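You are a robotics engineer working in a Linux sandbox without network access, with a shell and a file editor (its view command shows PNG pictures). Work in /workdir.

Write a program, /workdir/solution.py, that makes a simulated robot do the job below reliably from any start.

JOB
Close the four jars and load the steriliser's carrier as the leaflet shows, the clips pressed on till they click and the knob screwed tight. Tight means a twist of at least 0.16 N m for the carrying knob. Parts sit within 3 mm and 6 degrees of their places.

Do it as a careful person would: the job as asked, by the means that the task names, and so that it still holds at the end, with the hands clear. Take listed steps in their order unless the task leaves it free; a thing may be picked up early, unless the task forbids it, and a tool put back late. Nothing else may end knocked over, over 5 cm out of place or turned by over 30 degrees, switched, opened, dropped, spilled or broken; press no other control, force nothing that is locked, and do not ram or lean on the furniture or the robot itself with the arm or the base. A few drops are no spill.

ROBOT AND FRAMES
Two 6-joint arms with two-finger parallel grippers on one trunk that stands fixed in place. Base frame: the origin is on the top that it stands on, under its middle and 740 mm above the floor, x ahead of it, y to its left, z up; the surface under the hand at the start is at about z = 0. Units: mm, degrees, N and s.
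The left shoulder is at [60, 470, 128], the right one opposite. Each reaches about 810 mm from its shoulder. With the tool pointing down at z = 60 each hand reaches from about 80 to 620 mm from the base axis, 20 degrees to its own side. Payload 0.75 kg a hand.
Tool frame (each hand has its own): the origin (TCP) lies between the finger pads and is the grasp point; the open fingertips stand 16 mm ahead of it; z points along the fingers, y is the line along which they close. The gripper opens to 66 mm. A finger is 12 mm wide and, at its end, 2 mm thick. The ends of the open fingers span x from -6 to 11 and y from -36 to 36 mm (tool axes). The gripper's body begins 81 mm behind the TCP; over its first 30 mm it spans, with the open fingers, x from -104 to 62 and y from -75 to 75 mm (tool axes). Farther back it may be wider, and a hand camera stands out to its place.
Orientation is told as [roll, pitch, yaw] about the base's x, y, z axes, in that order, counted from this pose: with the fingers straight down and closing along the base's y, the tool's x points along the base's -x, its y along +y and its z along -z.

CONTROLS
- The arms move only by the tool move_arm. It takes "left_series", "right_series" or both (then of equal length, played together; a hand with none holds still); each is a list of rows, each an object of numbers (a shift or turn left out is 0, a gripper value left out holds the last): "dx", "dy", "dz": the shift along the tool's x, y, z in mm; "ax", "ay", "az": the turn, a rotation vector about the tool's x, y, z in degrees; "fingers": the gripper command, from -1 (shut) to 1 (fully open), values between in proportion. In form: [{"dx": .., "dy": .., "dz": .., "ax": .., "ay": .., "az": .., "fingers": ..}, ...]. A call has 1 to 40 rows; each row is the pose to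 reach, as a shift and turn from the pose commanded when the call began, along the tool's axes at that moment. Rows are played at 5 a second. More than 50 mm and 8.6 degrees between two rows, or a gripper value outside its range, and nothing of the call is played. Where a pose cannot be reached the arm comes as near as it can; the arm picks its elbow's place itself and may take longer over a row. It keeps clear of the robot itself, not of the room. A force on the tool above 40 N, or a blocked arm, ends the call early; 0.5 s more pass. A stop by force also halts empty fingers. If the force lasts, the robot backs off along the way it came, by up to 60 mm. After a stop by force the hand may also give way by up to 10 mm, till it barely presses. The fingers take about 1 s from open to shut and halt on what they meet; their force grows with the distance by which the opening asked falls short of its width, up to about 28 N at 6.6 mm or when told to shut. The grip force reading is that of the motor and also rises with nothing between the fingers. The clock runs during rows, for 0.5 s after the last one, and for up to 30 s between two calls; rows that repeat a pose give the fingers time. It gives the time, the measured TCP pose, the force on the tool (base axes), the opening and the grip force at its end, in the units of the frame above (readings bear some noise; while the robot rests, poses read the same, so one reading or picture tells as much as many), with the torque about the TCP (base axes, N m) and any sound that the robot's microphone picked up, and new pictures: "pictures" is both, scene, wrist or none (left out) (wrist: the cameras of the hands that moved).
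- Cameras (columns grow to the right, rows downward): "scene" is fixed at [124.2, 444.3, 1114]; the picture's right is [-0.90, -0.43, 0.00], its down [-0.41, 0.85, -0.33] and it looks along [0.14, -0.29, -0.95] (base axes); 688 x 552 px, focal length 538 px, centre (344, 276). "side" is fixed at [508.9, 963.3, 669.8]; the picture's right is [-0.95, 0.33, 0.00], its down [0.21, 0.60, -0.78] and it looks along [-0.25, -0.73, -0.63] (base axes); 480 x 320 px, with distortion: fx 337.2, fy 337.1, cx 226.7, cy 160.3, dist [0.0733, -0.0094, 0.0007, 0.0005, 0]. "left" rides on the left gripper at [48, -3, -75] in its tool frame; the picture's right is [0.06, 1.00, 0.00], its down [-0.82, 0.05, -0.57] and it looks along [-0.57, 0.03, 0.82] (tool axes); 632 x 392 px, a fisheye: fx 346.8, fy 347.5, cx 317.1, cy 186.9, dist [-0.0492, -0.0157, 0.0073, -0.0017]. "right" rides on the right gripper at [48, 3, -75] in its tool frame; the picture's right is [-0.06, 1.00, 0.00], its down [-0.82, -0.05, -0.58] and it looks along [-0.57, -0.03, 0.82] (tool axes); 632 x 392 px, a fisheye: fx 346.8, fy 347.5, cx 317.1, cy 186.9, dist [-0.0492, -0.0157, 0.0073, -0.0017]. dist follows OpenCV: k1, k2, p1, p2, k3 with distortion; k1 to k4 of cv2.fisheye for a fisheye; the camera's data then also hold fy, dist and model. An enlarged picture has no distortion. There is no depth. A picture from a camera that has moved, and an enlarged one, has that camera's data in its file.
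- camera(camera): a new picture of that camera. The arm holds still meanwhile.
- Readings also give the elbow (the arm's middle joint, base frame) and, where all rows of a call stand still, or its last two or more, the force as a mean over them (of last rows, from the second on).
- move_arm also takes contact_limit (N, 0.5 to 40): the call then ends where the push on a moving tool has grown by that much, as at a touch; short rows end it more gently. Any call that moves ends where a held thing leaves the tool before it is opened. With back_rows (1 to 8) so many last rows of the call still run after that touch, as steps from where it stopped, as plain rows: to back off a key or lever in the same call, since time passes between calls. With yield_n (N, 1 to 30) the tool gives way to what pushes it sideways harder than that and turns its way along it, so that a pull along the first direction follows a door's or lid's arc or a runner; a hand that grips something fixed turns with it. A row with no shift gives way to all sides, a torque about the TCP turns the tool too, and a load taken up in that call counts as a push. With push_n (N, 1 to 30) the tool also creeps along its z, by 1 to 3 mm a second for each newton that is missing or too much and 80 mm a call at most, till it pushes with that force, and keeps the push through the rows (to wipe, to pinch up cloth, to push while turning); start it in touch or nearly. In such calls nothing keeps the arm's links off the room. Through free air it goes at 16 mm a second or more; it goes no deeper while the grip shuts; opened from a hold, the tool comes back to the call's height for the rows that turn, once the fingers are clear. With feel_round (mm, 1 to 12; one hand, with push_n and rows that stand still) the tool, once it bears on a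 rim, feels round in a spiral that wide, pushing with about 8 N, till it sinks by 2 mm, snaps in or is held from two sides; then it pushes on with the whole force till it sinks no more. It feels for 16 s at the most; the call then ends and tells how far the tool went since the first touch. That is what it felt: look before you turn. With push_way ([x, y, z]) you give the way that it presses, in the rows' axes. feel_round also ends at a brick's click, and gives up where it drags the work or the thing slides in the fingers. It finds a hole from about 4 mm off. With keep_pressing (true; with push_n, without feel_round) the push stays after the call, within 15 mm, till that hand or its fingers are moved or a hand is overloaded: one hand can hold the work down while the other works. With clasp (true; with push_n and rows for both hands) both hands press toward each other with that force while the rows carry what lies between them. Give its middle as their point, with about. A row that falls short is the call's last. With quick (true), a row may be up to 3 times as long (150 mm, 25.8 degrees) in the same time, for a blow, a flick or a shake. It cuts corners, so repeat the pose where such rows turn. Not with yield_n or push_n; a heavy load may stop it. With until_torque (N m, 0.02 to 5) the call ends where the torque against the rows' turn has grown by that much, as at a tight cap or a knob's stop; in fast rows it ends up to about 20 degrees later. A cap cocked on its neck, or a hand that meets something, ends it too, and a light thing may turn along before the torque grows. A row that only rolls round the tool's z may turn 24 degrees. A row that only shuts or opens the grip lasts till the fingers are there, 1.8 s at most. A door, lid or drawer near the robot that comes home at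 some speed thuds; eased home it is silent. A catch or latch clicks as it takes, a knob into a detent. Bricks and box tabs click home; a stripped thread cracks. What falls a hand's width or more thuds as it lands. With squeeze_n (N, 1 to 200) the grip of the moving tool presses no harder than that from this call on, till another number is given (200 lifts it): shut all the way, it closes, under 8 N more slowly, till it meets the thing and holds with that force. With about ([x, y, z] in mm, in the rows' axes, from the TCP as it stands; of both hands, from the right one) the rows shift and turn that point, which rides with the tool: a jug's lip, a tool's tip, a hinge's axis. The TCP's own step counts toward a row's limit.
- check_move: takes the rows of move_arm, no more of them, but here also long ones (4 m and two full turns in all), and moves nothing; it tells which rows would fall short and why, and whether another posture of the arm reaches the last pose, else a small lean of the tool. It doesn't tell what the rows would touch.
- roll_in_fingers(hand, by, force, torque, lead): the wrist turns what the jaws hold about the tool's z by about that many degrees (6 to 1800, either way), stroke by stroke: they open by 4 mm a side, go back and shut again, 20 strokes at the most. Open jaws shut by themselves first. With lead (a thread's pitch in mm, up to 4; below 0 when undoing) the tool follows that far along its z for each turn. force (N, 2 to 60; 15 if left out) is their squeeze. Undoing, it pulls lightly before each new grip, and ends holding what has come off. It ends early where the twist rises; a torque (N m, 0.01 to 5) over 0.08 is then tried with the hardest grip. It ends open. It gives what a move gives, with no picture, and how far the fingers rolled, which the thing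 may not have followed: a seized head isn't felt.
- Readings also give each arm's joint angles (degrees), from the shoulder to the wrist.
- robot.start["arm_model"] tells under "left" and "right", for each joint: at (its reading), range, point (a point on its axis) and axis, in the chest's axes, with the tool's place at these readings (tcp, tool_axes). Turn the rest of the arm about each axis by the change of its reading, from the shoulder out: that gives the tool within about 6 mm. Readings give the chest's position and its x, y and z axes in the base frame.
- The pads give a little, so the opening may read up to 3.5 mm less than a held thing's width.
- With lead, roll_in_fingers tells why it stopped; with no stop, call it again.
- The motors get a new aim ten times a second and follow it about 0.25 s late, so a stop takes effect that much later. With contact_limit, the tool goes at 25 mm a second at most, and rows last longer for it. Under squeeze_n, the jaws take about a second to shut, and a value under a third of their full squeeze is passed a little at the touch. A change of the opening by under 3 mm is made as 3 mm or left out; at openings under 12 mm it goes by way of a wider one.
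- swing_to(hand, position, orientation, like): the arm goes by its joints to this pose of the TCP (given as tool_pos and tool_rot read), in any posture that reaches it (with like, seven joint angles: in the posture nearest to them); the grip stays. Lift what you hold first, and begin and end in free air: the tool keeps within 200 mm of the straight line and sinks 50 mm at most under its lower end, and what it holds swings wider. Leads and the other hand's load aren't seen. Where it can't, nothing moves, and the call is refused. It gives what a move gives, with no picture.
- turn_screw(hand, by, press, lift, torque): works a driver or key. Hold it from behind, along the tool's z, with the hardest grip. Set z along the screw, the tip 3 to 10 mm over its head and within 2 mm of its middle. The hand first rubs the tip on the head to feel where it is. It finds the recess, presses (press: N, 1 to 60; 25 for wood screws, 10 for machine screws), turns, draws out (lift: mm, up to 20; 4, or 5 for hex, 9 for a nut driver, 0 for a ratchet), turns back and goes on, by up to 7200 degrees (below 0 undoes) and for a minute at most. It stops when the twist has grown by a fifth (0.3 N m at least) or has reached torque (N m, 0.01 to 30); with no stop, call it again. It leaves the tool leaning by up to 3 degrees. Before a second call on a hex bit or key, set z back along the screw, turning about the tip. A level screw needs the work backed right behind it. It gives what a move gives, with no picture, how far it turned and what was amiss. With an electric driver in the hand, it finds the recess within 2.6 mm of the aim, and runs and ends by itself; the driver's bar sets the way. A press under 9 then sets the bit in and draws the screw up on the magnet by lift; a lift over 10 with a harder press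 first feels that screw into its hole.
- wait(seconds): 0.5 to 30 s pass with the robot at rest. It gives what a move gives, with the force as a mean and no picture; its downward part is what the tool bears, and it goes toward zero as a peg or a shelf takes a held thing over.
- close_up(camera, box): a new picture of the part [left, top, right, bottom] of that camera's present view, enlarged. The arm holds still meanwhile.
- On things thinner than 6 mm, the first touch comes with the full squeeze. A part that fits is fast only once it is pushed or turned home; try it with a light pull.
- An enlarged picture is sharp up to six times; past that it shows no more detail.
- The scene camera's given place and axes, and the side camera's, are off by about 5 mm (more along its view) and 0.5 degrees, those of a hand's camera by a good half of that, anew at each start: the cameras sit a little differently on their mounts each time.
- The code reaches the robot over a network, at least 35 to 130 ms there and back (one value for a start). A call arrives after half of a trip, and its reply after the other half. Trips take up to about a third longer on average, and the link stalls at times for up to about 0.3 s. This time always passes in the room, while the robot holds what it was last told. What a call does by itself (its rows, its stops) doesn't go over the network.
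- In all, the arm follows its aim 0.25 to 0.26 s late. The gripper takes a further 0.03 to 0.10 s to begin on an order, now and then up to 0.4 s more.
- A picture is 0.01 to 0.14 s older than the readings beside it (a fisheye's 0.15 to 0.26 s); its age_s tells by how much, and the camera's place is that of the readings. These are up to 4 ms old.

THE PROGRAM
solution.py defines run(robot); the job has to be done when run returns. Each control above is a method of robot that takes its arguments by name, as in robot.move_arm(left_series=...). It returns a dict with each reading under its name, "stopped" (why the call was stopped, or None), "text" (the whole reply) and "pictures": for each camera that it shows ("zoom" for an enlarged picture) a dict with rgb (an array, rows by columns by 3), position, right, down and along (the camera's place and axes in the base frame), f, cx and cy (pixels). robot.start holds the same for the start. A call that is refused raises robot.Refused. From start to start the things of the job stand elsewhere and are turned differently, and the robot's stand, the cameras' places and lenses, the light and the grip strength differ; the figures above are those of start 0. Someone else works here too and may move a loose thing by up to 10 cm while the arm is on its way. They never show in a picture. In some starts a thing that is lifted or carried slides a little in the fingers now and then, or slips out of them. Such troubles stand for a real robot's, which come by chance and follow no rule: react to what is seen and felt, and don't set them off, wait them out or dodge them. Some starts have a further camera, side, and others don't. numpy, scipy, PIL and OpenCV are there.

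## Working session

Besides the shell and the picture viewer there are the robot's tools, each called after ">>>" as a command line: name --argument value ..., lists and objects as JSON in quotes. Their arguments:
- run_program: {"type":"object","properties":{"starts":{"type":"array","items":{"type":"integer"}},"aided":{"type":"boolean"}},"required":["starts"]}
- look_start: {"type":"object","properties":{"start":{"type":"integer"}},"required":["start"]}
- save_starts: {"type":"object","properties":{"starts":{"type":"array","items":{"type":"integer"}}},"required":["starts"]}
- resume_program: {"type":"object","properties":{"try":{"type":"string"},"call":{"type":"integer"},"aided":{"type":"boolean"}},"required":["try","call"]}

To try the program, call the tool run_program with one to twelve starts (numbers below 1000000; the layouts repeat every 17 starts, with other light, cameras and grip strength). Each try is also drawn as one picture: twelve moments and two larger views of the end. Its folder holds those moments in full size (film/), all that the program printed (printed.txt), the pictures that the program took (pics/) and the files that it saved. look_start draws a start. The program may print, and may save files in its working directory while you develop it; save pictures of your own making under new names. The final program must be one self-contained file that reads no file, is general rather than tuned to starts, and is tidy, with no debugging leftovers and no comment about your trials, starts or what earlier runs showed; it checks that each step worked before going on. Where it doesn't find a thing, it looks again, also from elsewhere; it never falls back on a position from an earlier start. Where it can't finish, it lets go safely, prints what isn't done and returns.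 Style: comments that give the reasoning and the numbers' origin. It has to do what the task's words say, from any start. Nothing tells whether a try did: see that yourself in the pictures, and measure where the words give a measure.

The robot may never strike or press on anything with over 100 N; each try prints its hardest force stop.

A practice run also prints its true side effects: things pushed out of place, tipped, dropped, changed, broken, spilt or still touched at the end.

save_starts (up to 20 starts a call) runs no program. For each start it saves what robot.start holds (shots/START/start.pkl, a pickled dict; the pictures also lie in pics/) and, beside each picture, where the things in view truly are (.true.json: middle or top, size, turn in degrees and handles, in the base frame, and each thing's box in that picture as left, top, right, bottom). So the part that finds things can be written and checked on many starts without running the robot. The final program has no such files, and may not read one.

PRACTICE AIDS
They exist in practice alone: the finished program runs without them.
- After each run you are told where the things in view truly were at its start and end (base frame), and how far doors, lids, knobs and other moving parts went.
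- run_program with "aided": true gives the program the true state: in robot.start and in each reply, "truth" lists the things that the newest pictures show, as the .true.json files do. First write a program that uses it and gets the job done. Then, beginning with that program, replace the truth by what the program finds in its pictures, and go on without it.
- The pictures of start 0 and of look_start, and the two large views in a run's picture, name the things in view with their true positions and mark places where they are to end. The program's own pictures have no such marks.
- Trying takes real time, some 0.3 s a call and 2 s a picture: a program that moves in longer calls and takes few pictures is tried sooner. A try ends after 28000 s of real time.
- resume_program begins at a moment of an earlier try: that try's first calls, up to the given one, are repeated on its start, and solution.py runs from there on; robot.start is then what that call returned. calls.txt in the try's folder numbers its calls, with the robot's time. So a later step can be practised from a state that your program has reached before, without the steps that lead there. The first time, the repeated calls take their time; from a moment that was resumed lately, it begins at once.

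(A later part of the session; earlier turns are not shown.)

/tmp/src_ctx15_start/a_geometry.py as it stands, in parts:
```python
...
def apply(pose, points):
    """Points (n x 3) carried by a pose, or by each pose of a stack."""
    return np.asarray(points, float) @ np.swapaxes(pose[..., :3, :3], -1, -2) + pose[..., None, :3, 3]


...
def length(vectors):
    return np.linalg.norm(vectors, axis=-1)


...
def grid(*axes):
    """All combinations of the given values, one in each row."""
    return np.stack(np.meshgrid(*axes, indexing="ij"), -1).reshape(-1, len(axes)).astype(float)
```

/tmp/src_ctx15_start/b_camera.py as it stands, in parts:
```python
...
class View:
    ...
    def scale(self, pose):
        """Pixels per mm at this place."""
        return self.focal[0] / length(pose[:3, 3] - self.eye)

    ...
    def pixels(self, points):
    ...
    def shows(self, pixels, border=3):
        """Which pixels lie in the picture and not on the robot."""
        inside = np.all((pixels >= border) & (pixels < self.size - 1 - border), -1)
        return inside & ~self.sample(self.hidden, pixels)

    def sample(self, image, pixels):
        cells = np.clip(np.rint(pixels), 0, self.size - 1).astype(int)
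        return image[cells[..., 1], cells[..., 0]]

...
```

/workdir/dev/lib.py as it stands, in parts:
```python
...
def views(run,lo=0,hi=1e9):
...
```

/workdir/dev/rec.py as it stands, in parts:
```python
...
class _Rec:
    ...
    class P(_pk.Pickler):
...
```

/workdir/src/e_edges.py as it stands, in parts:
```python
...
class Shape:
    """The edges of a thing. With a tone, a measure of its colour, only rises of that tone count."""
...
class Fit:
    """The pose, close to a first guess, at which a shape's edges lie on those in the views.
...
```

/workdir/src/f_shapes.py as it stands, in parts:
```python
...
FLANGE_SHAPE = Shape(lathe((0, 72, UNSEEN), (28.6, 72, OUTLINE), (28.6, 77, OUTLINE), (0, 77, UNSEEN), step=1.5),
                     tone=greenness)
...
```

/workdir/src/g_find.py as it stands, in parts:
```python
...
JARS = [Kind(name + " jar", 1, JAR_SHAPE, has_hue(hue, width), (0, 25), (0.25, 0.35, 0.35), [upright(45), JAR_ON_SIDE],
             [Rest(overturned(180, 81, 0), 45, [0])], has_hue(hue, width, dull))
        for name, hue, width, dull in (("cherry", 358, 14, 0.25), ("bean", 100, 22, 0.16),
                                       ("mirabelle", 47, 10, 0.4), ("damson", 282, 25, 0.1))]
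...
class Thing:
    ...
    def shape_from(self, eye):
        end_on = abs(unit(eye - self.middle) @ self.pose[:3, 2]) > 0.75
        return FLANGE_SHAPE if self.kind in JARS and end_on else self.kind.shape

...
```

```bash
cd /workdir; cat > /tmp/t20.py <<'EOF'
exec(open('/workdir/dev/lib.py').read())
import re
from multiprocessing import Pool
def job(run):
    out=[]
    if not os.path.exists(f'/workdir/runs/{run}/views.pkl'): return out
    L={}
    for l in open(f'/workdir/runs/{run}/out.txt'):
        m=re.match(r'\[(\d+)\] measure (\w+) jar moved \[(.*)\] score (\S+) seen (\S+)',l)
        if m: L[int(m[1])]=(m[2],np.array(m[3].split(),float),float(m[4]),float(m[5]))
    for call,v,pose,pil in views(run):
        if call not in L: continue
        name,mv,sc,seen=L[call]
        kind=[k for k in JARS if k.name.startswith(name)][0]
        t=Thing(kind,pose);shape=t.shape_from(v.eye)
        last=max(1,0.3*v.scale(pose))
        g=Fit(shape,[v],pose,[.01]*6,widths=(last,),pillars=pil)
        p=Fit(Shape(shape.edges),[v],pose,[.3,.3,.3,.2,.2,.2],widths=(2*last,last,last),pillars=pil)
        # hue fill
        pts=apply(pose,grid(np.arange(-12,13,4),np.arange(-12,13,4),[30,45,60]));px=v.pixels(pts);ok=v.shows(px)
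        fill=kind.fallen_cue(v.sample(v.colours,px)[None])[0][ok].mean() if ok.any() else -1
        out.append((run,call,name,length(mv[:3]),sc,g.score,p.score,fill,seen,shape is FLANGE_SHAPE))
    return out
runs=sorted(os.path.basename(r) for r in glob.glob('/workdir/runs/03[7-9]_*')+glob.glob('/workdir/runs/040_*'))
with Pool(4) as P: R=sum(P.map(job,runs,1),[])
pickle.dump(R,open('/tmp/t20.pkl','wb'))
for r in R:
    if r[4]<0.6: print(r[0],r[1],r[2],*['%.2f'%x for x in r[3:]])
G=np.array([r[4:] for r in R if r[4]>=0.6],float)
print(len(G),np.percentile(G[:,2],[0,1,5,50]),np.percentile(G[:,3],[0,1,5,50]))
EOF
nproc; free -g | head -2; time python3 /tmp/t20.py
```

```text
2
               total        used        free      shared  buff/cache   available
Mem:               3           0           3           0           0           3
037_start221 263 damson 0.80 0.53 0.51 0.90 0.39 1.00 1.00
037_start223 652 bean 0.52 0.59 0.57 0.68 0.90 0.76 1.00
037_start223 1085 cherry 3.29 0.24 0.25 0.14 0.02 0.72 1.00
037_start223 1087 cherry 8.79 0.22 0.24 0.26 0.02 0.79 1.00
037_start223 1129 cherry 2.23 0.16 0.15 0.14 -1.00 0.62 1.00
037_start223 1131 cherry 12.09 0.42 0.40 0.48 0.07 0.44 1.00
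037_start225 144 cherry 19.73 0.21 0.21 0.15 0.00 1.00 1.00
037_start225 146 cherry 29.02 0.19 0.19 0.16 0.00 1.00 1.00
037_start231 685 mirabelle 2.82 0.26 0.26 0.37 0.00 1.00 1.00
037_start231 687 mirabelle 5.49 0.18 0.18 0.24 0.00 1.00 1.00
037_start234 255 cherry 0.34 0.54 0.53 0.88 0.79 0.82 1.00
038_start238 137 mirabelle 14.11 0.08 0.08 0.05 0.00 1.00 1.00
038_start238 139 mirabelle 32.00 0.07 0.07 0.03 0.00 1.00 1.00
038_start240 219 cherry 0.60 0.59 0.59 0.89 0.67 1.00 1.00
038_start241 99 damson 9.63 0.13 0.12 0.05 0.00 0.98 1.00
038_start241 101 damson 37.12 0.14 0.14 0.06 0.00 0.75 1.00
038_start242 154 bean 9.03 0.21 0.21 0.19 0.70 0.94 1.00
038_start242 216 mirabelle 8.66 0.07 0.07 0.02 0.00 1.00 1.00
038_start242 218 mirabelle 23.51 0.08 0.07 0.05 0.00 0.85 1.00
038_start242 344 cherry 0.79 0.52 0.51 0.90 0.78 0.74 1.00
038_start242 391 damson 1.06 0.44 0.44 0.82 0.11 0.79 1.00
038_start242 393 damson 0.79 0.46 0.45 0.84 0.10 0.77 1.00
038_start243 195 cherry 2.69 0.44 0.45 0.54 0.76 1.00 0.00
038_start243 197 cherry 3.40 0.36 0.34 0.44 0.69 1.00 0.00
038_start243 204 cherry 1.53 0.44 0.44 0.53 0.51 0.95 0.00
039_start245 230 damson 0.98 0.36 0.35 0.64 0.42 0.73 0.00
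039_start245 232 damson 4.11 0.30 0.31 0.48 0.46 0.74 0.00
039_start245 301 bean 1.16 0.59 0.58 0.88 0.86 0.66 1.00
039_start253 128 bean 10.62 0.09 0.09 0.09 0.00 1.00 1.00
039_start253 130 bean 34.30 0.18 0.19 0.12 0.00 0.83 1.00
039_start255 257 damson 1.24 0.57 0.56 0.91 0.42 1.00 1.00
039_start257 230 bean 9.80 0.22 0.19 0.16 0.00 1.00 1.00
039_start257 232 bean 31.90 0.21 0.21 0.17 0.02 1.00 1.00
039_start260 199 cherry 2.62 0.59 0.60 0.56 0.66 1.00 0.00
039_start260 206 cherry 3.16 0.50 0.50 0.54 0.46 0.96 0.00
040_start259 189 mirabelle 9.30 0.52 0.53 0.57 0.47 1.00 0.00
040_start259 195 mirabelle 3.90 0.48 0.46 0.54 0.66 0.92 1.00
040_start259 246 damson 15.25 0.24 0.24 0.18 0.01 0.89 0.00
040_start261 305 bean 0.63 0.56 0.57 0.85 0.69 0.52 1.00
040_start262 236 damson 1.84 0.34 0.34 0.70 0.33 0.68 0.00
040_start262 238 damson 2.66 0.31 0.30 0.54 0.35 0.72 0.00
040_start263 99 mirabelle 15.94 0.25 0.21 0.18 0.00 0.92 1.00
040_start263 101 mirabelle 23.04 0.25 0.25 0.25 0.00 0.86 1.00
040_start263 272 mirabelle 0.61 0.58 0.58 0.73 0.84 0.68 1.00
040_start266 97 bean 12.41 0.16 0.15 0.12 0.10 1.00 1.00
040_start266 99 bean 28.47 0.18 0.18 0.23 0.32 0.95 1.00
040_start268 136 mirabelle 12.36 0.08 0.09 0.05 0.00 1.00 1.00
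040_start268 138 mirabelle 34.39 0.07 0.08 0.03 0.00 0.78 1.00
737 [0.56 0.63 0.68 0.83] [0.15 0.22 0.56 0.87]
real	0m32.239s
user	0m57.250s
sys	0m5.126s
```

```bash
cd /workdir; grep -v -E "cal |settle|  in [08]|scores|found .*\[\]|look_around" runs/040_start259/out.txt | cut -c1-200 | sed -n '14,40p;78,125p'; cat runs/03[6-9]*/out.txt runs/040*/out.txt | grep -E "in hand .* jar" | awk '{for(i=1;i<=NF;i++) if($i=="score") print $(i+1)}' | sort -n | head -20 | tr '\n' ' '
```

```text
[22] missing []
[88] carrier [369.27  92.28   0.    -0.    -0.   -96.14]
[88] leaflet [618.68 338.08   0.     0.2   -0.15   0.28]
[88] stand [ 607.61 -120.45    0.      0.08   -0.03   72.25]
[88] seal [ 307.37 -375.43   16.     -0.1     0.1  -179.42]
[88] seal [ 306.27 -291.33   16.     -0.13    0.09 -179.3 ]
[88] seal [ 305.2  -207.23   16.     -0.12    0.03 -179.32]
[88] seal [ 304.07 -123.23   16.     -0.11    0.03 -179.4 ]
[88] rack [ 305.91 -249.24    0.      0.19   -0.11    0.79]
[88] cherry jar [137.98 315.76   0.    -0.04  -0.19   1.3 ]
[88] bean jar [451.44 306.16   0.    -0.3   -0.42   8.87]
[88] mirabelle jar [468.72 403.24   0.    -0.15   0.05   4.63]
[88] damson jar [640.12 -13.84   0.    -0.05  -0.08   0.2 ]
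[88] lid [347.27 428.96   0.    -0.03   0.03   0.39]
[88] lid [218.76 471.21   0.    -0.04  -0.01   0.77]
[88] lid [323.12 312.68   0.    -0.01   0.01   0.38]
[88] lid [183.51  25.7    0.     0.04  -0.02   0.5 ]
[88] knob [ 452.43 -409.38    0.     -0.     -0.04    3.55]
[88] thermometer [ 607.17 -120.47    6.      0.05    0.05    0.11]
[88] clip [ 204.99 -299.57    7.     58.01   84.26   84.45]
[88] clip [ 105.59 -267.5     7.     88.47  -19.38  -19.25]
[88] clip [ 467.21 -324.68    7.     86.32   29.85   29.93]
[88] clip [ 492.62 -162.61    7.     89.17   13.32   13.27]
[88] plan [('left', 0, 0, [328.0, 144.0])] 1.07
[95] measure mirabelle jar moved [-0.07 -0.83  0.66  0.18 -0.19  0.56] score 0.79 seen 1.00
[100] measure mirabelle jar moved [ 0.07 -0.24  0.07 -0.06  0.08 -0.69] score 0.80 seen 1.00
[103] gripped 56.2 33.0 skew 0
[184]    truth bean jar [414.0, 45.0, 53.0] 133.0 0 [12.0, 93.0]
[184] plan [('left', 9, 45, [110.0, 200.0]), ('left', 0, 0, [328.0, 143.0])] 3.22
[189] measure mirabelle jar moved [ 6.69 -2.6  -5.92  3.25 -0.72  2.62] score 0.52 seen 1.00
[195] measure mirabelle jar moved [-3.84 -0.21  0.67 -0.44  0.08  0.74] score 0.48 seen 0.92
[198] gripped 50.2 33.1 skew 0
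[199]   lift [-1.75  0.24 -2.09]
[201] in hand mirabelle jar [-2.58 -2.14 -2.92  2.62 -1.78  2.24] score 0.83 seen 0.75 open 50.2 slide [-2.86  0.18 -2.82  2.62 -1.64  2.24]
[205] in hand mirabelle jar [-0.03 -0.22 -0.16  0.09 -0.03  0.16] score 0.92 seen 0.75 open 50.2 slide [-2.88  0.09 -2.96  2.71 -1.67  2.4 ]
[208]   down -1.5 [-0.13  0.13  0.91] [1.9, -5.0, 11.9] None None
[210] plan [('left', 0, 0, [328.0, 143.0])] 1.07
[210] STEP BACK
[215] measure mirabelle jar moved [-0.03  0.74  0.84  0.54  0.28  0.47] score 0.76 seen 1.00
[220] measure mirabelle jar moved [-0.16 -0.16 -0.09 -0.08 -0.21 -1.22] score 0.78 seen 1.00
[223] gripped 55.1 32.3 skew 0
[224]   lift [ 0.18  1.06 -1.67]
[226] in hand mirabelle jar [ 0.49 -0.34  0.25  0.46  1.12 -0.22] score 0.76 seen 0.75 open 54.9 slide [-0.68  0.23 -0.77  0.46  1.12 -0.22]
[229] measure carrier moved [-0.09 -0.07  0.4  -0.08 -0.01 -0.06] score 0.88 seen 0.60
[232] in hand mirabelle jar [ 0.3  -0.75 -0.07  0.68  0.19 -1.24] score 0.66 seen 0.75 open 54.9 slide [-0.6   0.34 -0.82  1.15  1.31 -1.45]
[235]   down 7.8 [-0.31 -0.22  7.52] [-0.7, 1.0, 1.5] None None
[236]   down -1.5 [ 0.35 -2.34  1.08] [2.0, -1.9, 6.2] None None
[241] measure mirabelle jar moved [ 0.37  1.18 -0.56  0.46  0.29  0.33] score 0.72 seen 1.00
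[241] LET GO mirabelle jar [1.01 0.88 0.84] 0.26772526774266225 0.11400611335600105
[241]    truth mirabelle jar [331.0, 147.0, 53.0] -126.0 0 [12.0, 93.0]
[241] PLACED mirabelle jar [1.01 0.88 0.84] 0.26772526774266225 0.11400611335600105 t 403.1
[241]    truth mirabelle jar [331.0, 147.0, 53.0] -126.0 0 [12.0, 93.0]
[241] plan [('left', 11, 60, [110.0, 200.0]), ('left', 0, 0, [318.0, 50.0])] 4.34
[246] measure damson jar moved [ 0.06 15.22  0.97  0.88 -0.02  1.34] score 0.24 seen 0.89
[248] measure damson jar moved [ 37.29 -35.14   1.03   0.15  -0.1    0.33] score 0.71 seen 1.00
[248] TROUBLE the damson jar lies otherwise than was planned for ['  File "solution.py", line 2399, in fetch', '    ~~~~~~~~~^^^^^^^^^^^^^^^^^^^^^^^^', '    raise Trouble(f"the {thing.kind.name} lies 
[248] TROUBLE the damson jar cannot be brought to its place from where it seems to be ['                      ~~~~^^^^^^^^^^^^^^^^^^^^^^^^^^^^^^^^^^^^^^^^^^^^^^^^^^^^^^^^', '                          
[256]   found damson jar ['[707. -46.  29.] 0.47/0.39']
[263] EXAMINE damson jar [707.45 -45.92  28.51] {0} [] score 0.22 [694.69 -79.95  29.38 -72.23  64.44  74.9 ] 87.74527383670886
[263]    truth damson jar [679.0, -44.0, 41.0] -14.0 0 [0.0, 81.0]
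[263] EXAMINE damson jar [707.45 -45.92  28.51] {0} [14, 30] score 0.30 [703.81 -21.57  16.12  23.47 -24.     1.21] 33.57143647921189
[263]    truth damson jar [679.0, -44.0, 41.0] -14.0 0 [0.0, 81.0]
[270] EXAMINE damson jar [677.17 -49.11  39.54] {0} [] score 0.64 [678.08 -48.85   0.91  -0.02   0.12   0.7 ] 0.11687995776640604
[270]    truth damson jar [679.0, -44.0, 41.0] -14.0 0 [0.0, 81.0]
[270] TROUBLE the damson jar cannot be brought to its place from where it seems to be ['                      ~~~~^^^^^^^^^^^^^^^^^^^^^^^^^^^^^^^^^^^^^^^^^^^^^^^^^^^^^^^^', '                          
[273]   found damson jar ['[676. -49.  39.] 0.47/0.53']
[279] EXAMINE damson jar [676.48 -48.68  38.5 ] {0} [] score 0.57 [678.17 -48.73   1.15   0.06  -0.54  -0.2 ] 0.5400638652131058
[279]    truth damson jar [679.0, -44.0, 41.0] -14.0 0 [0.0, 81.0]
[279] TROUBLE the damson jar cannot be brought to its place from where it seems to be ['                      ~~~~^^^^^^^^^^^^^^^^^^^^^^^^^^^^^^^^^^^^^^^^^^^^^^^^^^^^^^^^', '                          
[282]   found damson jar ['[676. -49.  39.] 0.47/0.55']
[288] EXAMINE damson jar [676.45 -48.71  38.5 ] {0} [] score 0.59 [678.05 -48.86   1.05  -0.07  -0.21   0.92] 0.21932962652624421
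[288]    truth damson jar [679.0, -44.0, 41.0] -14.0 0 [0.0, 81.0]
[288] TROUBLE the damson jar cannot be brought to its place from where it seems to be ['                      ~~~~^^^^^^^^^^^^^^^^^^^^^^^^^^^^^^^^^^^^^^^^^^^^^^^^^^^^^^^^', '                          
[291]   found damson jar ['[676. -49.  39.] 0.50/0.55']
[307]   found damson jar ['[677. -49.  39.] 0.52/0.66']
0.38 0.42 0.43 0.44 0.45 0.46 0.47 0.48 0.49 0.50 0.51 0.54 0.54 0.55 0.55 0.56 0.57 0.57 0.57 0.57 
```

```bash
cd /workdir; cat src/c_arm.py src/d_room.py
```

```text
# ---------------------------------------------------------------------------------------------
# Arms
# ---------------------------------------------------------------------------------------------

# Link lengths and joint ranges as robot.start["arm_model"] gives them. Joints are counted here so
# that both arms share one chain; MIRROR turns them into the left arm's readings.
SHOULDERS = {"left": shift(60, 470, 128), "right": shift(60, -470, 128)}
MIRROR = {"left": np.array([-1, 1, 1, -1, 1, -1]), "right": np.ones(6)}
ELBOW_OFFSET, UPPER_ARM, FOREARM, HAND_LENGTH = 59.55, 300.0, 300.0, 200.0
ELBOW_CRANK = np.degrees(np.arctan2(ELBOW_OFFSET, UPPER_ARM))      # the elbow's reading with the arm straight
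FINGERS_DOWN = turn("y", 180)       # the tool pose that reads as roll = pitch = yaw = 0
FULL_OPENING = 66.0

# The joints are kept some degrees inside their ranges, which leaves room for the lead of the aim.
# The elbow is also kept from stretching out and the wrist from straightening, where a small move
# of the tool takes a large one of the joints.
JOINT_LOW = np.array([-165, -95, 26, -160, 14, -166])
JOINT_HIGH = np.array([165, 64, 168, 160, 120, 166])

STIFFNESS = np.array([1.5, 4.6, 4.2, 1.5, 3.0, 1.5])    # N m per degree, from pressing on the table

# Rough link masses (kg). They only give the shape of the gravity load; its effect is learnt.
UPPER_ARM_MASS, FOREARM_MASS, HAND_MASS = 0.8, 0.95, 1.1
MOST_LOAD = 12.0    # N m of these; with 0.8 more the shoulder's motor no longer raises a jar


def chain(joints):
    """The poses of the upper arm, forearm and tool, seen from the shoulder."""
    q = np.moveaxis(np.asarray(joints, float), -1, 0)
    upper = turn("z", q[0]) @ turn("y", q[1])
    fore = upper @ shift(ELBOW_OFFSET, 0, UPPER_ARM) @ turn("y", q[2] - 90)
    wrist = fore @ shift(FOREARM) @ turn("x", q[3]) @ turn("y", q[4]) @ turn("x", q[5])
    return upper, fore, wrist @ shift(HAND_LENGTH) @ turn("y", 90)


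def solve_chain(tool):
    """The joints, elbow up and wrist bent down, for tool poses seen from the shoulder.

    Out of reach the elbow comes out straight, which JOINT_LOW rules out.
    """
    wrist = tool[..., :3, 3] - HAND_LENGTH * tool[..., :3, 2]
    upper = np.hypot(ELBOW_OFFSET, UPPER_ARM)
    bend = np.arccos(np.clip((length(wrist) ** 2 - upper ** 2 - FOREARM ** 2) / (2 * upper * FOREARM), -1, 1))
    rise = (np.arctan2(length(wrist[..., :2]), wrist[..., 2])
            - np.arctan2(FOREARM * np.sin(bend), upper + FOREARM * np.cos(bend)))
    waist, shoulder, elbow = bearing(wrist), np.degrees(rise) - ELBOW_CRANK, np.degrees(bend) + ELBOW_CRANK
    rest = turn("y", 90 - shoulder - elbow) @ turn("z", -waist) @ tool @ turn("y", -90)
    hand = np.degrees([np.arctan2(rest[..., 1, 0], -rest[..., 2, 0]),
                       np.arccos(np.clip(rest[..., 0, 0], -1, 1)),
                       np.arctan2(rest[..., 0, 1], rest[..., 0, 2])])
    return np.stack([waist, shoulder, elbow, *hand], -1)


def gravity_load(joints):
    """The torque (N m) that the arm's own weight puts on each joint."""
    upper, fore, tool = chain(joints)
    elbow, wrist = fore[..., :3, 3], tool[..., :3, 3] - HAND_LENGTH * tool[..., :3, 2]
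    hand = wrist + 0.42 * HAND_LENGTH * tool[..., :3, 2]
    forearm = 0.4 * elbow + 0.6 * wrist
    on_wrist = HAND_MASS * (hand - wrist)
    on_elbow = HAND_MASS * (hand - elbow) + FOREARM_MASS * (forearm - elbow)
    on_shoulder = HAND_MASS * hand + FOREARM_MASS * forearm + UPPER_ARM_MASS * 0.7 * elbow
    pitch_axis = (fore @ turn("x", np.asarray(joints)[..., 3]))[..., :3, 1]
    levers = [(on_shoulder, upper[..., :3, 1]), (on_elbow, upper[..., :3, 1]),
              (on_wrist, fore[..., :3, 0]), (on_wrist, pitch_axis)]
    loads = [np.sum(np.cross(lever, [0, 0, -9.81e-3]) * axis, -1) for lever, axis in levers]
    return np.stack([0 * loads[0], *loads, 0 * loads[0]], -1)


def jacobian(joints):
    """The tool's shift and turn (rows) for one degree of each joint (columns)."""
    return gap(chain(joints + 0.01 * np.eye(6))[2], chain(joints)[2]).T / 0.01


def resample(path, pace, gentle=False):
    """A path of joints in even steps of the tool, with short ones at its ends if gentle."""
    tools = chain(path)[2]
    steps = gap(tools[1:], tools[:-1])
    # A row may be 50 mm or 8.6 degrees long, so a degree counts for 5.8 mm. The drag of a nearly
    # straight elbow reads as a large force on the tool, so there its degrees count for much more.
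    bend = np.radians(np.clip((path[1:, 2] + path[:-1, 2]) / 2 - ELBOW_CRANK, 12, 90))
    # A shoulder that is close to its limit rises only slowly.
    strain = np.clip(gravity_load(path[1:])[:, 1] - MOST_LOAD + 2.5, 0, 3.5)
    sizes = [length(steps[:, :3]), 5.8 * length(steps[:, 3:]), 2.5 * np.abs(np.diff(path[:, 2])) / np.sin(bend) ** 2,
             -13 * strain * np.diff(path[:, 1])]
    way = np.cumsum([0, *np.max(sizes, 0) + 1e-6])
    ends = [0.2, 0.55] if gentle and way[-1] > 3 * pace else []
    marks = np.cumsum([0, *ends, *np.ones(int(way[-1] / pace - 2 * sum(ends)) + 1), *ends[::-1]])
    return np.transpose([np.interp(marks / marks[-1], way / way[-1], joint) for joint in path.T])


class Lead:
    """How far each joint's aim must lie beyond the place where the joint is to come to rest.

    A soft joint hangs under its load and stops short by its friction, which grows with the load
    and depends on the side that it comes from. A Kalman filter learns these three parts, and a
    fourth that holds only nearby, from every free move.
    """

    # Rows that are repeated scatter by this much at the tool (mm and degrees).
    SCATTER = np.array([0.8, 0.8, 1.4, 0.2, 0.2, 0.15])

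    def __init__(self):
        # First guesses, from stepping each joint to and fro.
        self.weights = grid([0], [0.15] * 6, [0], [0])
        self.weights[1:3] = [-0.1, 0.3, 0.04, 0], [-0.09, 0.15, 0.04, 0]
        self.weights[3:5, 0] = -0.45, -0.25
        self.doubt = np.diag(np.tile([0.08, 0.12, 0.04, 0.1], 6) ** 2)

    @staticmethod
    def terms(joints, sides):
        load = gravity_load(joints)
        return np.stack([load, sides, sides * np.abs(load), np.ones_like(load)], -1)

    def expect(self, joints, sides):
        return np.sum(self.terms(joints, sides) * self.weights, -1)

    def learn(self, joints, sides, lead, travel, scatter=1.0):
        drift = min(0.01 + 0.003 * travel, 0.08)
        self.doubt += np.diag(np.tile([0, drift / 5, 0, drift], 6) ** 2)
        moved = sides != 0
        terms = (np.eye(6)[:, :, None] * self.terms(joints, sides)).reshape(6, 24)[moved]
        scatter = (np.linalg.pinv(jacobian(joints)) * self.SCATTER * scatter)[moved]
        noise = scatter @ scatter.T + 0.03 ** 2 * np.eye(len(scatter))
        gain = self.doubt @ terms.T @ np.linalg.inv(terms @ self.doubt @ terms.T + noise)
        self.weights += (gain @ (lead[moved] - terms @ self.weights.ravel())).reshape(6, 4)
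        self.doubt -= gain @ terms @ self.doubt


class Arm:
    """One arm with its hand camera. Joints are always those that the motors read."""

    # The readings' error, found by calibration: an offset and a flex under load (degrees per N m)
    # for each joint, then shift and turn of the shoulder and of the camera on the hand.
    OFFSET, FLEX, BASE, MOUNT = slice(0, 6), slice(6, 12), slice(12, 18), slice(18, 24)
    # What this make of arm has in common, and how far one arm may differ from that.
    USUAL = np.array([0, -0.1, 0.25, 0, 0, 0, 0, 0, -0.06, -0.08, -0.02, 0, *[0] * 12])
    SPREAD = np.array([1, 0.6, 0.6, 3, 3, 3, 0.01, 0.03, 0.07, 0.07, 0.07, 0.01,
                       10, 10, 2, 0.3, 0.3, 0.3, 3, 3, 3, 0.35, 0.35, 0.35])

    def __init__(self, robot, side):
        self.robot, self.side = robot, side
        self.lens = View(robot.start["pictures"][side])
        self.mount = inverse(self.read_pose(robot.start)) @ self.lens.pose
        self.errors = self.USUAL.copy()
        self.lead = Lead()
        self.aim = None         # the commanded joints; None while they are not known
        self.goal = None        # the joints at which it was last to settle
        self.sides = None       # and the sense in which each of them came there
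        self.heard = ""         # the sounds during its moves
        self.take(robot.start)

    # ----- where the arm is

    def read_pose(self, reply):
        pose = shift(*reply[self.side + "_tool_pos"])
        pose[:3, :3] = Rotation.from_euler("xyz", reply[self.side + "_tool_rot"], degrees=True).as_matrix()
        return pose @ FINGERS_DOWN

    def read_joints(self, pose):
        return solve_chain(inverse(SHOULDERS[self.side]) @ pose)

    def take(self, reply):
        self.reply = reply
        self.joints = self.read_joints(self.read_pose(reply))
        self.opening = reply[self.side + "_grip_width"]
        self.heard += reply.get("heard") or ""
        # A row that falls short is not told as a stop, but it ends the call all the same.
        self.stopped = "a row was out of reach" if "out of reach" in reply.get("text", "") else reply.get("stopped")

    def links(self, joints, errors=None):
        """The true poses of the upper arm, forearm and tool for these joint readings."""
        errors = self.errors if errors is None else errors
        true = joints + errors[..., self.OFFSET] + errors[..., self.FLEX] * gravity_load(joints)
        base = SHOULDERS[self.side] @ to_pose(errors[..., self.BASE])
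        return [base @ link for link in chain(true)]

    def tool(self, joints=None):
        return self.links(self.joints if joints is None else joints)[2]

    def camera(self, joints, errors=None):
        errors = self.errors if errors is None else errors
        return self.links(joints, errors)[2] @ nudge(self.mount, errors[..., self.MOUNT])

    def solve(self, tool):
        """The joint readings at which the tool truly has this pose."""
        base = SHOULDERS[self.side] @ to_pose(self.errors[self.BASE])
        joints = solve_chain(inverse(base) @ tool) - self.errors[self.OFFSET]
        return joints - self.errors[self.FLEX] * gravity_load(joints)

    @staticmethod
    def allows(joints):
        return np.all((joints >= JOINT_LOW) & (joints <= JOINT_HIGH), -1)

    def without_fingers(self, view, opening):
        levels = [16, -20, -58]
        spans = np.transpose([*finger_outline(opening, levels), levels])
        corners = np.vstack([grid(span[:2], span[2:4], span[4:]) for span in spans])
        view = view.at(self.camera(self.joints))
        for side in (1, -1):
            view.hide(apply(self.tool(), corners * [1, side, 1]), 0.02 * view.focal[0])
        return view

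    def picture(self, points=None, margin=25):
        """An enlarged picture of these points, or else the whole view, with the fingers masked."""
        self.take(self.robot.wait(seconds=0.5))     # the picture is up to 0.26 s old
        if points is None:
            shot = self.robot.camera(camera=self.side)["pictures"][self.side]
        else:
            box = self.lens.at(self.camera(self.joints)).box_round(points, margin, 1.0)
            shot = self.robot.close_up(camera=self.side, box=box)["pictures"]["zoom"]
        return self.without_fingers(View(shot), self.opening)

    # ----- moving

    def swing(self, aim):
        """Set the joints' aims outright. Rows meet their pose only to about 1 mm; this repeats to 0.3."""
        pose = SHOULDERS[self.side] @ chain(aim)[2]
        angles = Rotation.from_matrix((pose @ FINGERS_DOWN)[:3, :3]).as_euler("xyz", degrees=True)
        like = np.insert(aim * MIRROR[self.side], 2, 0.0)
        try:
            self.take(self.robot.swing_to(hand=self.side, position=pose[:3, 3].tolist(),
                                          orientation=angles.tolist(), like=like.tolist()))
        except self.robot.Refused:
            if self.aim is None:
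                raise Trouble(f"the {self.side} arm cannot take up its aim") from None
            self.send(resample(np.array([self.aim, aim]), 6)[1:])
        self.aim = None if self.stopped else aim
        return self.stopped

    def anchor(self):
        """Make the commanded pose known: rows are relative to it, and a stop changes it."""
        aim = self.joints + self.lead.expect(self.joints, np.zeros(6))
        self.swing(aim)
        self.aim = aim

    def send(self, aims, fingers=None, **options):
        """Play one row for each aim. Tells why the robot stopped early, if it did."""
        tools = chain(np.vstack([self.aim, aims]))[2]
        rows = [dict(zip(("dx", "dy", "dz", "ax", "ay", "az"), row.tolist()))
                for row in to_six(inverse(tools[0]) @ tools[1:])]
        if fingers is not None:
            rows = [dict(row, fingers=fingers) for row in rows]
        try:
            self.take(self.robot.move_arm(**{self.side + "_series": rows}, **options))
        except self.robot.Refused as refusal:
            self.aim = None
            raise Trouble(f"a move of the {self.side} arm was refused: {refusal}") from None
        self.aim = None if self.stopped else aims[-1]
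        return self.stopped

    def follow(self, path, pace=40.0, learn=True, **options):
        """Run along a path of joints, at about pace mm a row, with each joint's lead added."""
        if self.aim is None:
            self.anchor()
        path = resample(np.vstack([self.joints, path]), pace, gentle=True)
        sides = np.zeros_like(path)
        for i in range(1, len(path)):
            # A joint that has next to no way left is not worth turning back.
            needed = np.abs(path[i - 1:] - path[i - 1]).max(0) > 0.05
            sides[i] = np.where(needed, np.sign(path[i] - path[i - 1]), sides[i - 1])
        aims = np.vstack([self.aim, (path + self.lead.expect(path, sides))[1:]])
        # Where a joint turns back its lead jumps, which can make a row too long.
        aims = np.vstack([resample(aims[i:i + 2], 47)[1:] for i in range(len(aims) - 1)] + [aims[-1]])
        # Calls are short enough for their turn to stay under half a circle.
        for part in np.array_split(aims, (len(aims) - 1) // 22 + 1):
            if self.send(part, **options):
                return self.stopped
        if learn:
            # Only a joint that has come a fair way from one side shows its friction.
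            sides = sides[-1] * (np.abs(path[-4:] - path[-1]).max(0) > 0.25)
            self.learn(sides, np.abs(path[-1] - path[0]).sum())
        return None

    def learn(self, sides, travel, scatter=1.0):
        """Learn from the lead that a move has left. Beyond 3.5 degrees it is no friction, but an obstacle."""
        lead = self.aim - self.joints
        if np.abs(lead - self.lead.expect(self.joints, sides)).max() > 1.5: log('SURPRISE',lead-self.lead.expect(self.joints, sides),self.joints)  # DEV
        if np.abs(lead - self.lead.expect(self.joints, sides)).max() > 3.5:
            self.anchor()
            raise Trouble(f"the {self.side} arm is held up")
        self.lead.learn(self.joints, sides, lead, travel, scatter)

    def go(self, path, pace=40.0):
        """Follow a path through free air."""
        stopped = self.follow(path, pace)
        if stopped:
            raise Trouble(f"the {self.side} arm was stopped: {stopped}")

    def line(self, tool):
        """The joints along the straight line from the tool's present pose to this one."""
        start = self.tool()
        return self.solve(nudge(start, np.linspace(0, 1, 9)[1:, None] * gap(tool, start)))

    def settle(self, tool, point, away, within, tries=6):
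        """Bring a point that rides with the tool to its place, coming from the direction away.

        Tiny corrections are lost in the joints' friction, so each try backs every joint off by
        about half a degree and comes in afresh, with the lead learnt from the try before.
        """
        self.goal = self.solve(tool)
        back = self.solve(nudge(tool, [*(7 * away), 0, 0, 0])) - self.goal
        back[[0, 3]] = 0.4, -0.6    # waist and forearm roll, in the senses that cancel at the tool
        back = np.copysign(np.maximum(np.abs(back), 0.4), back)
        for done in range(tries):
            for joints in (self.goal + back, self.goal):
                way = joints - self.joints
                self.sides = np.sign(way)
                self.swing(joints + self.lead.expect(joints, self.sides))
                self.check_free(self.tool(joints), point, 9)
                self.learn(self.sides * (np.abs(way) > 0.2), np.abs(way).sum(), 0.4)
            log('  settle',self.miss(tool, point))  # DEV
            if length(self.miss(tool, point) / within) < 1 + 0.12 * done:
                break

    def check_free(self, tool, point, lag):
        if self.stopped or length(self.miss(tool, point)) > lag:
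            raise Trouble(f"the {self.side} hand has met something")

    def advance(self, tool, catch_up=False):
        """Go on from where the arm has settled. In free air it may also catch up what it lags."""
        start, self.goal = self.joints if catch_up else self.goal, self.solve(tool)
        before = self.lead.expect(start, self.sides)
        self.sides = np.where(np.abs(self.goal - start) > 0.15, np.sign(self.goal - start), self.sides)
        return self.swing(self.aim + self.goal - start + self.lead.expect(self.goal, self.sides) - before)

    def bear_down(self, force):
        """Add this much (N) to the downward push. Only aiming lower would push outward as well."""
        torques = -force * jacobian(self.joints)[2] * np.degrees(1e-3)
        return self.swing(self.aim + torques / STIFFNESS)

    def roll(self, by, pace, **options):
        """Turn the last joint alone, by pace degrees a row."""
        angles = np.linspace(0, by, int(abs(by) / pace) + 2)[1:]
        return self.send(self.aim + angles[:, None] * np.eye(6)[5], **options)

    def miss(self, tool, point):
        """How far a point that rides with the tool is from where this pose would have it."""
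        return (apply(self.tool(), [point]) - apply(tool, [point]))[0]

    def set_fingers(self, opening, squeeze=200):
        if self.aim is None:
            self.anchor()
        self.send(np.tile(self.aim, (3, 1)), float(2 * opening / FULL_OPENING - 1), squeeze_n=squeeze)


# ---------------------------------------------------------------------------------------------
# Keeping clear of things
# ---------------------------------------------------------------------------------------------

def block(x, y, top, radius=0.0, half=(0.0, 0.0), yaw=0.0):
    """An obstacle that stands on the table: a rectangle widened by a radius, up to a height."""
    return np.array([x, y, yaw, *half, radius, top], float)


# The trunk's pole and foot and the arms' feet, measured in the scene pictures, and the space behind
# the pole, which the robot keeps its arms out of.
ROBOT_BLOCKS = [block(0, 0, 1200, 25), block(0, 0, 60, 55), block(-130, 0, 1200, 40, (50, 80))] + [
    part for y in (470, -470) for part in (block(60, y, 25, 105), block(60, y, 180, 80))]


def finger_outline(opening, levels):
    """For each level (tool z) the finger's span in x and its inner and outer y.

    Measured in close-ups that one hand took of the other: the fingers are wedges whose inner
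    faces part by 4 degrees toward the hand.
    """
    half = opening / 2
    return (np.interp(levels, [-58, -40, 16], [-26, -18.7, -1.7]),
            np.interp(levels, [-58, -20, 16], [29, 16, 8.2]),
            half + np.interp(levels, [-80, 16], [7, 0]),
            half + np.interp(levels, [-60, -20, 16], [28, 15.2, 1.85]))


def hand_balls(opening):
    """Balls (x, y, z, radius) in the tool frame that cover the hand, margin included.

    The margin grows from the fingertips, which the hand camera guides, to the hand's body.
    """
    levels = np.array([16, 9, 0, -10, -22, -34, -46, -58, -70])
    balls = [grid(np.linspace(left, right, 3 if z > -5 else 5), [-outer, -inner, inner, outer], z,
                  np.interp(z, [-58, 16], [3.5, 0.8]))
             for z, left, right, inner, outer in zip(levels, *finger_outline(opening, levels))]
    balls += [grid([-18, 0, 18], np.linspace(-66, 66, 9), [-92], [15]),        # the fingers' rail
              grid([34, 50], [0], [-85], [17]),                                # the camera
              grid([-101, -88, -72], [-11, 11], [-110, -132], [18]),           # the box opposite it
              grid([0], [0], [-135, -165, -200], [48])]                        # motor and wrist
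    return np.vstack(balls)


def behind_tips(balls):
    return balls[balls[:, 2] <= 0]


def carried(pose, balls):
    """Balls taken along by a pose, or by each pose of a stack."""
    centres = apply(pose, balls[:, :3])
    return np.concatenate([centres, np.broadcast_to(balls[:, 3:], centres.shape[:-1] + (1,))], -1)


def beside(x, y, obstacle):
    """How far these places are from a block, seen from above; below 0 inside it."""
    middle_x, middle_y, yaw, half_x, half_y, rounding, _ = obstacle
    cos, sin = np.cos(np.radians(yaw)), np.sin(np.radians(yaw))
    u = np.abs(cos * (x - middle_x) + sin * (y - middle_y)) - half_x
    v = np.abs(cos * (y - middle_y) - sin * (x - middle_x)) - half_y
    return np.hypot(np.maximum(u, 0), np.maximum(v, 0)) + np.minimum(np.maximum(u, v), 0) - rounding


def clearance(balls, blocks, enough=40.0):
    """The least gap between each set of balls and the blocks or the table, up to enough."""
    x, y, z, radius = np.moveaxis(balls, -1, 0)
    gaps = np.minimum(z - radius, enough)
    for obstacle in blocks:
        middle_x, middle_y, _, half_x, half_y, rounding, top = obstacle
        span = np.hypot(half_x, half_y) + rounding + enough + radius.max(initial=0)
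        if x.size and x.min() - span < middle_x < x.max() + span and y.min() - span < middle_y < y.max() + span:
            near = (z - radius < top + enough) & (np.abs(x - middle_x) < span) & (np.abs(y - middle_y) < span)
            aside, above = beside(x[near], y[near], obstacle), z[near] - top
            outside = np.hypot(np.maximum(aside, 0), np.maximum(above, 0))
            gaps[near] = np.minimum(gaps[near], outside + np.minimum(np.maximum(aside, above), 0) - radius[near])
    return gaps.min(-1)


def arm_clearance(arm, joints, balls, blocks, enough=40.0):
    """The clearance of the forearm, and of balls that ride with the tool, at each posture."""
    _, fore, tool = arm.links(joints)
    forearm = grid(np.linspace(0, 270, 10), [0], [0], [38])
    return clearance(np.concatenate([carried(tool, balls), carried(fore, forearm)], -2), blocks, enough)


def travel(joints):
    """The length of a joint move, in steps of 2 degrees of the arm or 6 of the wrist."""
    return np.max(np.abs(joints) / [2, 2, 2, 6, 6, 6], -1)


def between(*postures):
    return np.vstack([np.linspace(a, b, int(travel(b - a)) + 2)[1:] for a, b in zip(postures, postures[1:])])


def lowest(tool, balls):
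    return np.min(apply(tool, balls[:, :3])[..., 2] - balls[:, 3], -1)


def ways_out(arm, joints, balls):
    """The posture itself, and others that are lifted to various heights, drawn in and swung aside."""
    height, reach, aside = grid([110, 175, 225, 280], [600, 380], [0, -8, 8]).T
    tool = arm.tool(joints)
    rise = np.maximum(height - lowest(tool, balls), 0)
    wrist = tool[:3, 3] - HAND_LENGTH * tool[:3, 2] - SHOULDERS[arm.side][:3, 3]
    room = np.minimum(reach, np.sqrt(np.maximum(595 ** 2 - (wrist[2] + rise) ** 2, 1)))     # 595: the elbow's limit
    pull = wrist[:2, None] * (np.minimum(1, room / length(wrist[:2])) - 1)
    lifted = arm.solve(shift(*pull, rise) @ tool)
    lifted[np.abs(lifted - joints)[:, [3, 5]].max(1) > 60, 3:] = joints[3:]     # rather than flip the wrist
    lifted[:, 0] += aside
    # A stretched arm cannot rise without drawing in, unless it lets the hand tip up with it.
    tipped = joints - grid([0], [7, 14, 24], [0, -8], [0], [0], [0])
    return np.vstack([joints, np.clip([*lifted, *tipped], JOINT_LOW, JOINT_HIGH)])


def route(arm, goal, balls, blocks):
    """A path to the goal posture: straight if that is free, else up, across and down."""
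    ends = np.array([arm.joints, goal])
    tips, floors, gaps = arm.tool(ends)[:, :3, 3], lowest(arm.tool(ends), balls), arm_clearance(arm, ends, balls, blocks)

    def risk(path):
        # On the way the arm trails its path by a centimetre or two, so it needs 28 mm, and it stays
        # above a jar's height in case one has been moved. Near the ends it only has to gain room.
        tools = arm.tool(path)
        far = length(tools[..., None, :3, 3] - tips)
        need = np.minimum(28, np.min(gaps + 0.15 * far, -1) - 1)
        short = (need - arm_clearance(arm, path, balls, blocks)) / np.maximum(need, 2)
        low = np.minimum(95, np.min(floors + 0.6 * far, -1) - 25) - lowest(tools, balls)
        return np.where(short.max(-1) < 0.7, 60 * short.max(-1).clip(0) + low.max(-1).clip(0), np.inf)

    if risk(between(*ends)) == 0:
        return between(*ends)
    outs, ins = (ways_out(arm, end, balls) for end in ends)
    out_costs, in_costs = (travel(ways - end) + risk(np.linspace(end, ways, 16, axis=1))
                           for end, ways in zip(ends, (outs, ins)))
    bounds = out_costs[:, None] + travel(outs[:, None] - ins) + in_costs
    best, least = None, np.inf
    for i, j in zip(*np.unravel_index(np.argsort(bounds, None), bounds.shape)):
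        if bounds[i, j] >= least:
            break
        cost = bounds[i, j] + risk(between(outs[i], ins[j]))
        if cost < least:
            best, least = between(ends[0], outs[i], ins[j], goal), cost
    if best is None:
        raise Trouble(f"no free way for the {arm.side} arm")
    return best
```

```bash
cd /workdir; cat > /tmp/t21.py <<'EOF'
import glob,re,os,numpy as np
# moves by somebody else: wide measure with big shift at take, or EXAMINE after Lost
for r in sorted(glob.glob('runs/03[6-9]_*')+glob.glob('runs/040_*')):
    L=open(r+'/out.txt').read().splitlines()
    init={}
    for l in L:
        m=re.match(r'\[(\d+)\] (carrier|seal|rack|\w+ jar|lid|knob|thermometer|clip|stand) \[([^\]]*)\]$',l)
        if m: init.setdefault(m[2],[]).append(np.array(m[3].split(),float)[:2])
    held=False
    for i,l in enumerate(L):
        m=re.match(r'\[(\d+)\] TROUBLE the (.*) is not where it was',l) 
        m2=re.match(r'\[(\d+)\] measure (.*) moved \[([^\]]*)\] score (\S+)',l)
        if m2:
            d=np.array(m2[3].split(),float)[:2]
            if np.hypot(*d)>15 and float(m2[4])>0.6: print(os.path.basename(r),m2[1],m2[2],'shift',d,round(np.hypot(*d)))
        if m:
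            for k in L[i:i+40]:
                e=re.match(r'\[(\d+)\] EXAMINE (.*?) \[([^\]]*)\].*score (\S+) \[([^\]]*)\]',k)
                if e and float(e[4])>0.5:
                    p=np.array(e[5].split(),float)[:2]
                    if e[2] in init:
                        q=min(init[e[2]],key=lambda q:np.hypot(*(q-p)))
                        print(os.path.basename(r),m[1],m[2],'from',q.round(),'to',p.round(),round(np.hypot(*(q-p))),'reach',round(min(np.hypot(*(p-[60,s])) for s in (470,-470))))
                    break
                if 'carrier now' in k: print(os.path.basename(r),k[:90]);break
EOF
python3 /tmp/t21.py
```

```text
036_start109 480 seal from [ 269. -173.] to [227. -39.] 141 reach 462
036_start123 217 mirabelle jar from [473. 417.] to [472. 413.] 4 reach 416
036_start207 866 clip from [ 677. -100.] to [710. -62.] 50 reach 767
037_start223 132 clip from [575. -26.] to [664. -15.] 90 reach 757
037_start223 876 lid from [527. 288.] to [527. 285.] 3 reach 502
037_start223 [1101] carrier now [ 0.25 -0.03  0.    0.    0.    0.01] 0.7317093468042745
037_start223 1150 clip from [575. -26.] to [664. -15.] 90 reach 757
037_start230 552 clip from [ 403. -152.] to [ 314. -152.] 89 reach 407
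037_start231 186 mirabelle jar from [477. 511.] to [455. 493.] 28 reach 396
037_start231 [701] carrier now [-0.02 -0.07  0.    0.    0.    0.  ] 0.7084044096155507
037_start232 403 seal from [ 198. -234.] to [341. -92.] 202 reach 471
037_start232 [1372] carrier now [-0.42  0.    0.    0.    0.    0.2 ] 0.660618521788148
037_start232 [1390] carrier now [-0.  0.  0.  0.  0.  0.] 0.6600185291689548
037_start232 [1408] carrier now [-0. -0.  0.  0.  0. -0.] 0.6605694540730414
037_start232 [1426] carrier now [ 0.01 -0.    0.    0.    0.    0.01] 0.6623718231799521
037_start232 [1444] carrier now [-0.01  0.    0.    0.    0.   -0.01] 0.6633074896679552
037_start232 [1462] carrier now [0. 0. 0. 0. 0. 0.] 0.6623370831377771
037_start234 429 seal from [ 275. -123.] to [164.  99.] 248 reach 385
037_start235 [1117] carrier now [-0.55  0.08  0.    0.    0.    0.24] 0.6736188643252746
037_start235 [1134] carrier now [-0.  0.  0.  0.  0.  0.] 0.6740237488559646
037_start235 [1151] carrier now [0. 0. 0. 0. 0. 0.] 0.672418709845063
037_start235 [1168] carrier now [ 0. -0.  0.  0.  0. -0.] 0.6765956514098187
037_start235 [1185] carrier now [-0.01  0.    0.    0.    0.    0.  ] 0.6740825502869747
037_start235 [1202] carrier now [ 0.01  0.    0.    0.    0.   -0.  ] 0.6676264356724974
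037_start235 [1219] carrier now [-0.   -0.01  0.    0.    0.    0.01] 0.6687160470071714
037_start235 [1236] carrier now [ 0.  0.  0.  0.  0. -0.] 0.6707937959732372
037_start235 [1253] carrier now [-0. -0.  0.  0.  0. -0.] 0.6744189687692365
038_start223 [1064] carrier now [-20.54 -20.68   0.     0.     0.     2.83] 0.6752668206027602
038_start223 1093 thermometer from [ 506. -213.] to [461. -53.] 166 reach 579
038_start232 471 lid from [ 185. -101.] to [ 185. -102.] 1 reach 389
038_start235 1049 thermometer from [ 346. -271.] to [ 392. -341.] 83 reach 356
038_start235 1083 thermometer from [ 346. -271.] to [ 391. -350.] 91 reach 352
038_start235 [1121] carrier now [ -34.75 -118.36    0.      0.      0.    -35.69] 0.20497769953101538
038_start235 [1126] carrier now [ -34.95 -118.59    0.      0.      0.    -35.5 ] 0.20911742599691105
038_start235 [1131] carrier now [ -31.09 -114.06    0.      0.      0.    -39.42] 0.20060106686980933
038_start236 1020 thermometer from [ 542. -303.] to [ 538. -446.] 144 reach 479
038_start236 1085 thermometer from [ 542. -303.] to [ 546. -457.] 155 reach 486
038_start236 [1120] carrier now [123.6  -76.67   0.     0.     0.    -0.58] 0.22553353797010864
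038_start236 [1125] carrier now [120.07 -97.07   0.     0.     0.    33.87] 0.2261062775085672
038_start236 [1130] carrier now [119.87 -97.29   0.     0.     0.    33.79] 0.22221228958836056
038_start240 102 clip from [562. -38.] to [ 589. -101.] 69 reach 645
038_start240 607 seal from [ 273. -238.] to [335. -99.] 152 reach 462
038_start241 101 damson jar from [409. 481.] to [356. 410.] 88 reach 302
038_start242 108 mirabelle jar from [475. 402.] to [411. 406.] 64 reach 357
038_start242 156 bean jar shift [ -2.99 -22.45] 23
039_start247 485 lid from [540. 457.] to [568. 526.] 74 reach 511
039_start247 820 clip from [ 426. -446.] to [ 434. -438.] 11 reach 375
039_start249 583 lid from [361. 421.] to [323. 479.] 69 reach 263
039_start250 424 seal from [ 300. -143.] to [176. 133.] 303 reach 356
039_start251 581 clip from [593.   8.] to [532. -29.] 71 reach 646
039_start253 130 bean jar from [220. -31.] to [145.  15.] 88 reach 462
039_start253 312 seal from [ 271. -483.] to [ 191. -485.] 80 reach 132
039_start255 [1115] carrier now [-0.25  0.18  0.    0.    0.   -0.06] 0.6643616915341731
039_start255 [1125] carrier now [ 0. -0.  0.  0.  0.  0.] 0.66236978935277
039_start255 [1135] carrier now [0. 0. 0. 0. 0. 0.] 0.6642727851793859
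039_start255 [1145] carrier now [-0. -0.  0.  0.  0. -0.] 0.6623554950019634
039_start255 [1155] carrier now [ 0.01 -0.    0.    0.    0.    0.  ] 0.6628615215675998
039_start255 [1165] carrier now [-0.01 -0.    0.    0.    0.    0.  ] 0.6617961940226144
039_start255 [1175] carrier now [-0.    0.    0.    0.    0.   -0.01] 0.6624449809207335
039_start255 [1185] carrier now [ 0.01 -0.    0.    0.    0.    0.  ] 0.6627156945583728
039_start255 [1195] carrier now [-0.    0.01  0.    0.    0.   -0.  ] 0.6658155968410264
039_start257 507 lid from [335. 111.] to [342. 108.] 7 reach 459
040_start259 109 mirabelle jar from [469. 403.] to [458. 427.] 26 reach 401
040_start259 248 damson jar shift [ 37.29 -35.14] 51
040_start261 112 damson jar from [159. 165.] to [223. 171.] 65 reach 340
040_start263 101 mirabelle jar from [453. 600.] to [395. 544.] 81 reach 343
040_start266 99 bean jar from [334.  95.] to [362. 163.] 73 reach 431
```

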